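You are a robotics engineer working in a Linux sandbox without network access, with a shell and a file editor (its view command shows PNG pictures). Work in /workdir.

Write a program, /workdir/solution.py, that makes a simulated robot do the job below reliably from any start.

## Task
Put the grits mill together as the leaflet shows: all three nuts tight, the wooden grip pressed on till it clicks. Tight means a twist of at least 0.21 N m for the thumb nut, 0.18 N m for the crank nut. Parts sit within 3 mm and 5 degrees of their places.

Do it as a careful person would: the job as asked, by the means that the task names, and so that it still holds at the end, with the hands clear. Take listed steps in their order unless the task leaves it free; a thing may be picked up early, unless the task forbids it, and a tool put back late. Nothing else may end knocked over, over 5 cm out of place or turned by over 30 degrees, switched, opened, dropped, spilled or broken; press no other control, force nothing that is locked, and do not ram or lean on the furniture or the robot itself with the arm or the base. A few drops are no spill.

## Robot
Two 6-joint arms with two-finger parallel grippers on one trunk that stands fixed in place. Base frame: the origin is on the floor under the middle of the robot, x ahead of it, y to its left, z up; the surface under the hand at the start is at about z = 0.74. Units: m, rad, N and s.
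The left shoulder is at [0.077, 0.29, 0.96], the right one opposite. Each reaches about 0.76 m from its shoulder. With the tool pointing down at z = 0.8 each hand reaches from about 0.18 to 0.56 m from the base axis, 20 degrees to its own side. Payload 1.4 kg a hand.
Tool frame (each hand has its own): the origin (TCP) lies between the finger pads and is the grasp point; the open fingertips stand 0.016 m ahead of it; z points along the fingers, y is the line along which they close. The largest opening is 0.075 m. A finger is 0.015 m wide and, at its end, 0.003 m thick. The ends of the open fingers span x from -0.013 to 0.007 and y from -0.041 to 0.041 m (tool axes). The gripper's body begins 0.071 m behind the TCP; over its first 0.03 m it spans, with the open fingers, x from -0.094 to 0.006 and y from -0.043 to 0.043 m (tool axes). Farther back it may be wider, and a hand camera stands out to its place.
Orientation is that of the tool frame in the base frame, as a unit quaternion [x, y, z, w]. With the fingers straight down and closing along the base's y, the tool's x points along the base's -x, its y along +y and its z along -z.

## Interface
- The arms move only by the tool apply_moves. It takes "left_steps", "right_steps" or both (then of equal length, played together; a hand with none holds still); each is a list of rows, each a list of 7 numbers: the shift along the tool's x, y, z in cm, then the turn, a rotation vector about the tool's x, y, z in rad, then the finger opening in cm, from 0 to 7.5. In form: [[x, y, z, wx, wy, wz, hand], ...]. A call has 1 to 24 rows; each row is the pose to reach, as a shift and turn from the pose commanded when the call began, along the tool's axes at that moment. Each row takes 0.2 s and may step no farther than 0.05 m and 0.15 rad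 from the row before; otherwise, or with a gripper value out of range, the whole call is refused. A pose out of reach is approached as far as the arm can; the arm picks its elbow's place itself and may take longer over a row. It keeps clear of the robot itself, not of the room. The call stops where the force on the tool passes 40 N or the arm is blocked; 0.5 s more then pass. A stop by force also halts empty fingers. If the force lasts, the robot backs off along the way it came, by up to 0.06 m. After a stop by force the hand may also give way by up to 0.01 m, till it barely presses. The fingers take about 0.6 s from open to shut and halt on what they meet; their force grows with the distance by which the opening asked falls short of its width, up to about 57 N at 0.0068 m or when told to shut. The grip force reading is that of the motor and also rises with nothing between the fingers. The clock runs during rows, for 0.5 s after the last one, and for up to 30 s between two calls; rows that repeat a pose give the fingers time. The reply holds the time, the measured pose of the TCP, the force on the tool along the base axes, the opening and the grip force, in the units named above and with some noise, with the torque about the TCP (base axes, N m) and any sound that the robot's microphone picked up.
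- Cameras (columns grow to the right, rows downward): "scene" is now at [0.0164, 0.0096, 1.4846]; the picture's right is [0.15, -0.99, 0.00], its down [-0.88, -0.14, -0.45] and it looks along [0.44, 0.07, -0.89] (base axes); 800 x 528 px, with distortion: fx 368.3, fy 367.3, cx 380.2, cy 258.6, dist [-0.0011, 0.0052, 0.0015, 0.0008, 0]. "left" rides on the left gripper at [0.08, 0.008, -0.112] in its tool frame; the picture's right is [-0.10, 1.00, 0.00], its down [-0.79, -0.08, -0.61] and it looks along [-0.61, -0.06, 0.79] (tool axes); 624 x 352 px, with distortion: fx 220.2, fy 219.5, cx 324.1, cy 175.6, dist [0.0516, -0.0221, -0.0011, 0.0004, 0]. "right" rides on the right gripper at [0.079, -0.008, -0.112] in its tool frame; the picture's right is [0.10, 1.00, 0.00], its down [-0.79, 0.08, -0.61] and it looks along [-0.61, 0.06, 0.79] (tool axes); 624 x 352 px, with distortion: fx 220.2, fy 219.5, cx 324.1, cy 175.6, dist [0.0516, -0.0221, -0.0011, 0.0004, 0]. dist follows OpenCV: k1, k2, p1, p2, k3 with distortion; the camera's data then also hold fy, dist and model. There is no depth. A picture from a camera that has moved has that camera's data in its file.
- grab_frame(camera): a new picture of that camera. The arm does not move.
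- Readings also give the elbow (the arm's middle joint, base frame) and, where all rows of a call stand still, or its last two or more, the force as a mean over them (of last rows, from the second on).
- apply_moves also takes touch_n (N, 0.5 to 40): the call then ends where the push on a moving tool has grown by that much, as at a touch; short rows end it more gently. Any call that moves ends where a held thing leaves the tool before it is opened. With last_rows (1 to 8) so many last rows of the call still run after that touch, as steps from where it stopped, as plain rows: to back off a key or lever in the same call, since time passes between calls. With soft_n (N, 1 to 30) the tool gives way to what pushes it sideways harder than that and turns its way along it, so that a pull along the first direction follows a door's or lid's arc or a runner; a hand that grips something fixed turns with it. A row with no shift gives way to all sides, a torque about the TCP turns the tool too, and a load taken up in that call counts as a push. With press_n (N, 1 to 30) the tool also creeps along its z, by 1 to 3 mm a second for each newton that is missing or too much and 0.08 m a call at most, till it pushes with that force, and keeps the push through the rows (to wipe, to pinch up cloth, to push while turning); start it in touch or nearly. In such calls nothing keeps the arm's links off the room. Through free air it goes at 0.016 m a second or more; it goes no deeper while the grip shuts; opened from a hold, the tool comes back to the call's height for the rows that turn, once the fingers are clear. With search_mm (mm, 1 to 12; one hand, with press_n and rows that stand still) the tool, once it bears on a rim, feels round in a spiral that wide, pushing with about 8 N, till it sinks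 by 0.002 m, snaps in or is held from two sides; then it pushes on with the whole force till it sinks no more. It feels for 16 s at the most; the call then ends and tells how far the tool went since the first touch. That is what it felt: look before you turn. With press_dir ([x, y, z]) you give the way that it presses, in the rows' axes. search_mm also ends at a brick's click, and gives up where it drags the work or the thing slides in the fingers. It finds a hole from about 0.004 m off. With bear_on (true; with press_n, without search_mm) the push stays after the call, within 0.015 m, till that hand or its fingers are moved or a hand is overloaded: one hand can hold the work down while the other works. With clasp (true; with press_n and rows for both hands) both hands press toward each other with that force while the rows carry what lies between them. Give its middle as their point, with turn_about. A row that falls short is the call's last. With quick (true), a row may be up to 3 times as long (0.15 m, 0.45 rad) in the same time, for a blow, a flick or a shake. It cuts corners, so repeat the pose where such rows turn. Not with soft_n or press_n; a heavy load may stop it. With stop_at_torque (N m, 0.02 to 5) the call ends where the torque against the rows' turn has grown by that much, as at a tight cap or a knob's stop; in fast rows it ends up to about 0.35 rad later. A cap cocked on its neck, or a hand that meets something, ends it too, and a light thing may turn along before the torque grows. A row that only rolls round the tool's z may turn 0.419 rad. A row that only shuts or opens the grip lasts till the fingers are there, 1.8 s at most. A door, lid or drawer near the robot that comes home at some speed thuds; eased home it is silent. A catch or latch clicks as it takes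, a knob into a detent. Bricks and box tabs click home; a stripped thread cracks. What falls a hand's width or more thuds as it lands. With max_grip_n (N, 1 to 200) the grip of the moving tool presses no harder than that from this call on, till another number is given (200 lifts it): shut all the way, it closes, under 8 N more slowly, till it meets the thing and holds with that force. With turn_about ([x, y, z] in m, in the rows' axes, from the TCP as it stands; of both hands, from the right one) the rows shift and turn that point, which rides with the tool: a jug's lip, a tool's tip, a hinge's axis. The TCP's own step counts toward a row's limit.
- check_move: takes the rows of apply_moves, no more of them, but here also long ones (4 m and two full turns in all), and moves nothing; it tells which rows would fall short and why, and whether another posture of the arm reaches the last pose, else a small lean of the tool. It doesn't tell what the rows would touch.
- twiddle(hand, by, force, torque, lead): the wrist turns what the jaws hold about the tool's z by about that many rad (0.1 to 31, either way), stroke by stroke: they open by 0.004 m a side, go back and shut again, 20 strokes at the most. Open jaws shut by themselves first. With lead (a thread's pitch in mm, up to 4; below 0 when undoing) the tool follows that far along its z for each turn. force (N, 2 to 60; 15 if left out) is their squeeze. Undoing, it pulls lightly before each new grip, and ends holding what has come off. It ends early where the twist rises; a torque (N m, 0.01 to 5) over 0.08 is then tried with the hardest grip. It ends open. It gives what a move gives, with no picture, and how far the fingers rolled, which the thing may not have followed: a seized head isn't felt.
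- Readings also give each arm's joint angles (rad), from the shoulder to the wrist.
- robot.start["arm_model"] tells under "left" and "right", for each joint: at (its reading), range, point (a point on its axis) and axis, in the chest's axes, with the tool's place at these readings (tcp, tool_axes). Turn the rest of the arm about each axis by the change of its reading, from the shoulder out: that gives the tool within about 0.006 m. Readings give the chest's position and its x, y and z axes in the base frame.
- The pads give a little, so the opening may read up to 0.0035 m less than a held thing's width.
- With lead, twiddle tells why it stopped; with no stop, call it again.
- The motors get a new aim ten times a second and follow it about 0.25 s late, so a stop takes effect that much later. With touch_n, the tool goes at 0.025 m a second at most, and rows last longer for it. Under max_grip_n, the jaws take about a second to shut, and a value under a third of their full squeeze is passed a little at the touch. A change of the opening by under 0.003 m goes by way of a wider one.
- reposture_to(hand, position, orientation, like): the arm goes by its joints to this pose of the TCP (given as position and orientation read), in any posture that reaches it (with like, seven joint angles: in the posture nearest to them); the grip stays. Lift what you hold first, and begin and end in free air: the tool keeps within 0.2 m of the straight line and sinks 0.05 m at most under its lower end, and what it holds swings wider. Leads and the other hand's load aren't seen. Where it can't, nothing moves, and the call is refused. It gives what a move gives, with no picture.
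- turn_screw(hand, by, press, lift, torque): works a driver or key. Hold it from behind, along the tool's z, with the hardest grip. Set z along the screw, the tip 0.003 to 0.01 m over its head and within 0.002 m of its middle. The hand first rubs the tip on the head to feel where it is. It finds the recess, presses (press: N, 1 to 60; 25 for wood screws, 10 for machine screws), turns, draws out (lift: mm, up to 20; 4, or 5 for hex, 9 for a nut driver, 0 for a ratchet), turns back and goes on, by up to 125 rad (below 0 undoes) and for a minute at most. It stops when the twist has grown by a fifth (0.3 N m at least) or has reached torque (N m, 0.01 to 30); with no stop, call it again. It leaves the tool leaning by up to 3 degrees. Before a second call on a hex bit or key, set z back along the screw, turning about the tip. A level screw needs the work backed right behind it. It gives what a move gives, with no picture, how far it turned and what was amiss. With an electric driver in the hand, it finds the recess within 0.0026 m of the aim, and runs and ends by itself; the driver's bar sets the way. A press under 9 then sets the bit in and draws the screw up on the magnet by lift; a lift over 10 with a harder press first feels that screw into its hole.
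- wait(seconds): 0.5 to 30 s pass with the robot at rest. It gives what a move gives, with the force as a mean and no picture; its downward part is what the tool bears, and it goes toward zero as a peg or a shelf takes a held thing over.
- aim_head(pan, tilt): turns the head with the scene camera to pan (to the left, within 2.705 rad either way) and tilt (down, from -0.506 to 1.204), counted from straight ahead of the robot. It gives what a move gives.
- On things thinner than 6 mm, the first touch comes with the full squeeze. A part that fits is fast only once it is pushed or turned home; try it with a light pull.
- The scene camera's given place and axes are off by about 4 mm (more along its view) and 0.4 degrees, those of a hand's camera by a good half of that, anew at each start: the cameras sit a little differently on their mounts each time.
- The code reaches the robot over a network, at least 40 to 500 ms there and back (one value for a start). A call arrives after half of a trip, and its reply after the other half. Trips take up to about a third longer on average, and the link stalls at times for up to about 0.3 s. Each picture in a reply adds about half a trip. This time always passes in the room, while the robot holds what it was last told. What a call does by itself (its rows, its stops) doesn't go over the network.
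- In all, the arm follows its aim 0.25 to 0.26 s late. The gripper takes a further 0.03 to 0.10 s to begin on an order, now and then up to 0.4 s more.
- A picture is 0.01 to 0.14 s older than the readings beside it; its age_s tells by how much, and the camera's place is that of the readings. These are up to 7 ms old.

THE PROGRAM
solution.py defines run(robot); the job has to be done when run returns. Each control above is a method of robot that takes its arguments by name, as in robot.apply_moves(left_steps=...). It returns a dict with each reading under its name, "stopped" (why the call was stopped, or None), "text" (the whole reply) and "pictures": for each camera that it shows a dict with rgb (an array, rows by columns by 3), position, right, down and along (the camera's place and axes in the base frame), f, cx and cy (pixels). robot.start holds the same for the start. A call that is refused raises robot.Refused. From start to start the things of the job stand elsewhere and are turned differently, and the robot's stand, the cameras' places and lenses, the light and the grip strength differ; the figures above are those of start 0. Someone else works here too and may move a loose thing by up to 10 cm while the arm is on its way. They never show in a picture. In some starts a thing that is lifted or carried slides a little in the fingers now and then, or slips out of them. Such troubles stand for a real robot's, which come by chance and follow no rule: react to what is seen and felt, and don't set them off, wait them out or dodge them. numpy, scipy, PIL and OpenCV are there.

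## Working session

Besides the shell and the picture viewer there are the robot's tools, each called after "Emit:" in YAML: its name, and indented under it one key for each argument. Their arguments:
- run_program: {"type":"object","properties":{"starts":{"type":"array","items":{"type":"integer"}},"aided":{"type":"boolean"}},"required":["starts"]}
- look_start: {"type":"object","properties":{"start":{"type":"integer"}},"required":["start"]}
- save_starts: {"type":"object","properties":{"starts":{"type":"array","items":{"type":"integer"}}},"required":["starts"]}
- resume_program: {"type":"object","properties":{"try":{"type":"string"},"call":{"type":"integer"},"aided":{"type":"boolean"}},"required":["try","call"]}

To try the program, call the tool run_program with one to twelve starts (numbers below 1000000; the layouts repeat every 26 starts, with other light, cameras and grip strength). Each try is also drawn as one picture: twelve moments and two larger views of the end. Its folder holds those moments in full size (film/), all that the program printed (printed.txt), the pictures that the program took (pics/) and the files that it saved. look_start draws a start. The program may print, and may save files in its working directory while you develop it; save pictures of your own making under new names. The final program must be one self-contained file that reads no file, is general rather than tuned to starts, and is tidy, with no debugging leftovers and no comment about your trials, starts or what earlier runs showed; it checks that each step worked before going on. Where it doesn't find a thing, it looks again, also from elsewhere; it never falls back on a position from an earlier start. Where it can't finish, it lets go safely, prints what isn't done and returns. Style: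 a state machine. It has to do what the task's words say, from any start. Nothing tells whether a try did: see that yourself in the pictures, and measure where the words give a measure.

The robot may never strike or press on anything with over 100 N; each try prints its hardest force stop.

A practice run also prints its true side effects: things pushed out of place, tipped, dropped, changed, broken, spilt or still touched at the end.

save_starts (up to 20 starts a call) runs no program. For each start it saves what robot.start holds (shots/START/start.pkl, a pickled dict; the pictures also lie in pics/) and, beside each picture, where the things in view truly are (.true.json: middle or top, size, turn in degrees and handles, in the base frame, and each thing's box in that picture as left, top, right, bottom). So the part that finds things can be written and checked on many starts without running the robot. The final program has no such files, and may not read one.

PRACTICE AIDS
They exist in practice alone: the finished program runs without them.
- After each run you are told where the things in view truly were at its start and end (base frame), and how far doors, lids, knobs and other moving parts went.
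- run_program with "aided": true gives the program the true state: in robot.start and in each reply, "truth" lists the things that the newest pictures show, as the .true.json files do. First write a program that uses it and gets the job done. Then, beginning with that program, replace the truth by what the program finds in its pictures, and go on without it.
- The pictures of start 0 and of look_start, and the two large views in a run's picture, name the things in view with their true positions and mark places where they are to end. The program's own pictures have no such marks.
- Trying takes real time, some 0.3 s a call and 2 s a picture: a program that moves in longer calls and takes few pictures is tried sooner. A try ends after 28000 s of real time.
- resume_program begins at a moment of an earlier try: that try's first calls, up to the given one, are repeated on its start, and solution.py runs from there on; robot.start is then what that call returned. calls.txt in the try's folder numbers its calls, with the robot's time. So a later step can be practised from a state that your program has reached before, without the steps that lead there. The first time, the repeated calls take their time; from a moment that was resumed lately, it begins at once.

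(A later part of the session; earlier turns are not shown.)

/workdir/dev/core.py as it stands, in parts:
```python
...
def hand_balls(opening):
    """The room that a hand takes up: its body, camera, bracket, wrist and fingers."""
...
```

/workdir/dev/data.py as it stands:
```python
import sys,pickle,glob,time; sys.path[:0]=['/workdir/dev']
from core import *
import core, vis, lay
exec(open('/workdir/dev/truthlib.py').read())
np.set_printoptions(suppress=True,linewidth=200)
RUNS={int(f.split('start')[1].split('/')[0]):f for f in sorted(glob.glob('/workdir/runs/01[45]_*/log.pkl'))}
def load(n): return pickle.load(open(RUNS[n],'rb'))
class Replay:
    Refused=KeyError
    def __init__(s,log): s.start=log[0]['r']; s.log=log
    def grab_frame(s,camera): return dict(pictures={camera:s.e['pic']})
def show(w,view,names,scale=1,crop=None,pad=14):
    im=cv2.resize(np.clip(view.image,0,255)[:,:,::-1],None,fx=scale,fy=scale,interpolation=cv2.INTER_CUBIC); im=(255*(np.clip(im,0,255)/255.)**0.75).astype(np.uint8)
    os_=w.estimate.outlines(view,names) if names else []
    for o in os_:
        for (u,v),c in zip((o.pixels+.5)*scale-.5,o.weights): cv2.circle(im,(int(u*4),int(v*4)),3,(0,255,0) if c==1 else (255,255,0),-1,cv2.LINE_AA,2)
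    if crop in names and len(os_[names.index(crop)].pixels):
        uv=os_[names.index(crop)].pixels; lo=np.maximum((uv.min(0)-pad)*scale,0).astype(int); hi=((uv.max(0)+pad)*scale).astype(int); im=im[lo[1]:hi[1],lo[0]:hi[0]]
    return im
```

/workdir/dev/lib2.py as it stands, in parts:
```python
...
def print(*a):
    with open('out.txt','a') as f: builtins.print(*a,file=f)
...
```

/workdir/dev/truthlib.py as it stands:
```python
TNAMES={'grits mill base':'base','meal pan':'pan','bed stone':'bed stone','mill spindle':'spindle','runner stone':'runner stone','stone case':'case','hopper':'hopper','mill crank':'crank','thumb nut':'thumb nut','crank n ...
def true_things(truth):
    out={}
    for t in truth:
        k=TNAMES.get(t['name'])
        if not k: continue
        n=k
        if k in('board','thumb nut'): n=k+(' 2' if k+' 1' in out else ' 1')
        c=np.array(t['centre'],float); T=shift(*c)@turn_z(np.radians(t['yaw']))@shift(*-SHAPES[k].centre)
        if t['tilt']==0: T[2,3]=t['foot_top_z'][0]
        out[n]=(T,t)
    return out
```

View /workdir/v/a.png

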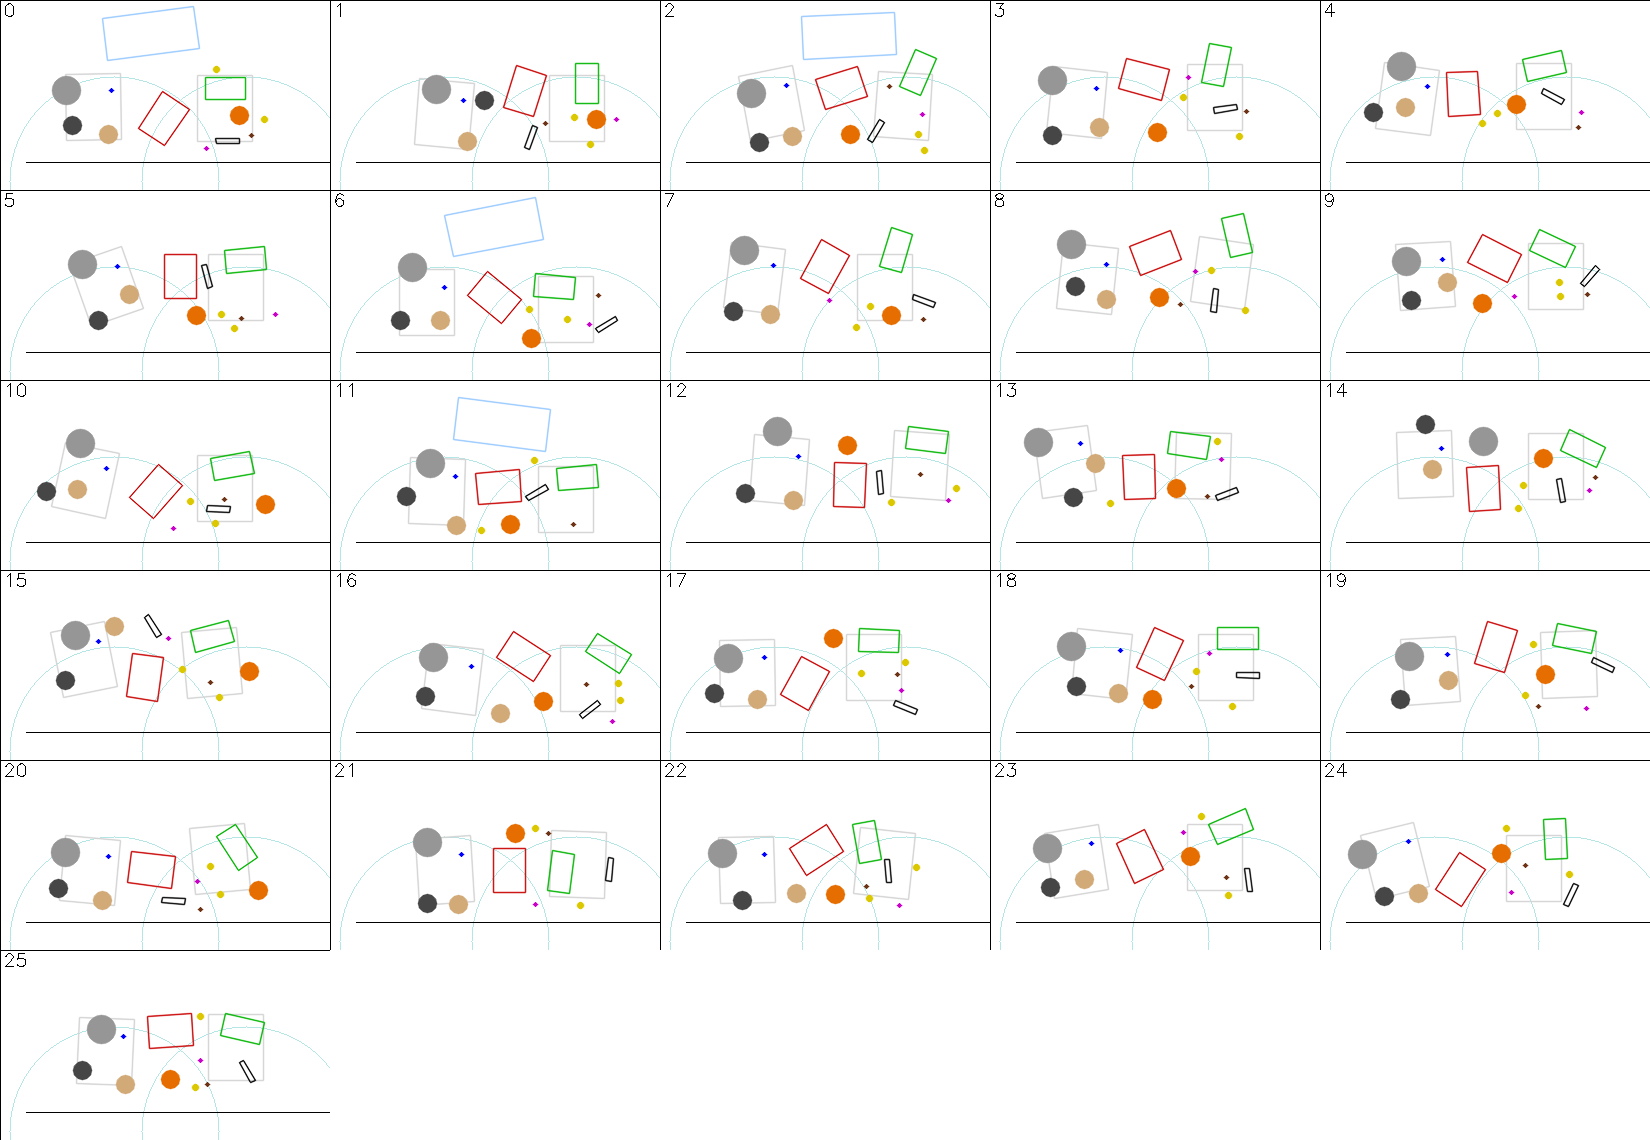

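```bash
cd /workdir/dev; cat pr5.py | cut -c1-240; cat t11.py | cut -c1-200; tail -5 ../runs/013_start0/calls.txt | cut -c1-300; ls ../runs/015_start120; python - <<'P'
from data import *
L=load(120); print(L[1]['truth'][0]); print(L[3]['r']['text'][:1500] if 'text' in L[3]['r'] else L[3]['r'].keys()); print(len(hand_balls(0.04)))
for n in RUNS: print(n,load(n)[0]['r'].get('head pan, tilt'),end=' ')
P
```

```text
import pickle, traceback
def run(robot):
    LOG=[]; link=Link(robot); w=World(link); arms=[Arm(s,w) for s in SIDES]
    def pic(c,tag):
        r=robot.grab_frame(camera=c); LOG.append(dict(kind='pic',h=c,tag=tag,pic=r['pictures'][c],truth=r.get('truth'),r={k:v for k,v in link.reading.items() if k not in('pictures','truth')})); return r['truth']
    LOG.append(dict(kind='start',r=robot.start))
    try:
        for a in arms: a.park()
        link.call('aim_head',pan=0.05,tilt=1.05)
        tt=true_things(pic('scene','parked'))
        for n,(T,t) in tt.items(): w.put(n,None,T,0)
        for a in arms:
            for aside in (0.5,-0.5):
                P,c=a.viewpoint(w.middle('base'),0.13,aside); a.go(P); pic(a.side,'base')
            for n in sorted((n for n in tt if n in LEAFLET),key=lambda n:SIDES[a.side]*bearing(a.side,w.middle(n))):
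                m=w.middle(n)
                if (m[1]>0)!=(a.side=='left'): continue
                P,c=a.viewpoint(m,0.06+shape_of(n).height/2)
                if P is None: print('no view',n); continue
                q=a.solve(P); a.go(P); pic(a.side,n); LOG[-1]['dq']=a.joints-q
            a.park()
    except Exception: print(traceback.format_exc()[-300:])
    link.call('aim_head',pan=2.6,tilt=0)
    pickle.dump(LOG,open('log.pkl','wb'))
import sys,pickle,time; sys.path[:0]=['/workdir','/workdir/dev']
from solution import *
import lay
class R:
    class Refused(Exception): pass
    def __init__(s,n):
        s.start=pickle.load(open(f'/workdir/shots/{n}/start.pkl','rb')); s.r=dict(s.start); s.n=n; s.cmd={}; s.t=0
    def setp(s,h,T): s.cmd[h]=T; s.r[h+'_joint angles']=np.insert(inverse(h,T),2,0); return dict(s.r)
    def reposture_to(s,hand,position,orientation,like):
        T=shift(*position); T[:3,:3]=Rotation.from_quat(orientation).as_matrix(); return s.setp(hand,T)
    def apply_moves(s,**k):
        h='left' if 'left_steps' in k else 'right'; r=np.array(k[h+'_steps']); s.t+=len(r)*.2+.8
        d=np.diff(np.vstack([np.zeros(7),r]),axis=0); assert norm(d[:,:3],axis=1).max()<5
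        if norm(d[:,3:6],axis=1).max()>.15: print('rv step',norm(d[:,3:6],axis=1).max())
        return s.setp(h,s.cmd[h]@from_twist(r[-1,:6]/[100,100,100,1,1,1]))
    def aim_head(s,**k): return dict(s.r)
    def grab_frame(s,camera): return dict(pictures=s.start['pictures'],truth=lay.things(s.n))
for n in (0,2,8,15):
    r=R(n); t=time.time(); run(r); w=World(Link(r)); print(n,r.t,time.time()-t,w.mounts['left'][:3,3].round(4),Arm('left',w).rest.round(2))
408 700.1 s apply_moves
409 701.6 s apply_moves
410 701.7 s grab_frame
411 701.8 s grab_frame
412 706.2 s apply_moves
calls.txt
film
film.png
log.pkl
pics
printed.txt
solution.py
{'name': 'grits mill base', 'centre': [0.494, -0.062, 0.789], 'size': [0.2, 0.144, 0.097], 'yaw': 57.0, 'tilt': 0, 'foot_top_z': [0.74, 0.837]}
t: 24.7
left_position: [0.476, -0.003, 0.9054]
left_orientation: [0.585, 0.773, -0.148, 0.196]
left_wrist_force: [-2.1, 1.4, -0.3]
left_torque: [0.03, -0.01, -0.03]
left_grip_width: 0.0498
left_grip_force: 0.1
left_joint angles: [0.578, 0.768, 0.0, 1.079, 0.908, 1.253, -0.653]
left_elbow: [0.2307, 0.1879, 1.1489]
right_position: [0.1753, -0.4101, 1.0402]
right_orientation: [0.368, 0.922, -0.047, 0.111]
right_wrist_force: [1.0, 0.2, 0.0]
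right_torque: [0.01, -0.03, -0.07]
right_grip_width: 0.0502
right_grip_force: 0.0
right_joint angles: [-0.757, -0.442, 0.0, 1.908, 1.433, 1.576, 0.002]
right_elbow: [-0.0072, -0.2335, 1.1993]
left joints allow a turn about the tool's z of: [1.396, -2.793]
chest position: [0.0001, 0.0, 0.9601]
chest axes: [[1.0, 0.0, 0.0], [0.0, 1.0, 0.0], [0.0, 0.0, 1.0]]
head pan, tilt: [0.051, 1.049]
206
108 [0.108, 1.107] 112 [0.159, 1.028] 116 [-0.033, 1.042] 120 [-0.012, 1.101] 124 [0.159, 1.131] 125 [-0.056, 1.093] 106 [-0.124, 1.147] 109 [0.065, 1.052] 110 [0.021, 1.143] 114 [0.038, 1.114] 115 [0.028, 1.147] 119 [0.178, 1.033] 122 [0.061, 1.049] 
```

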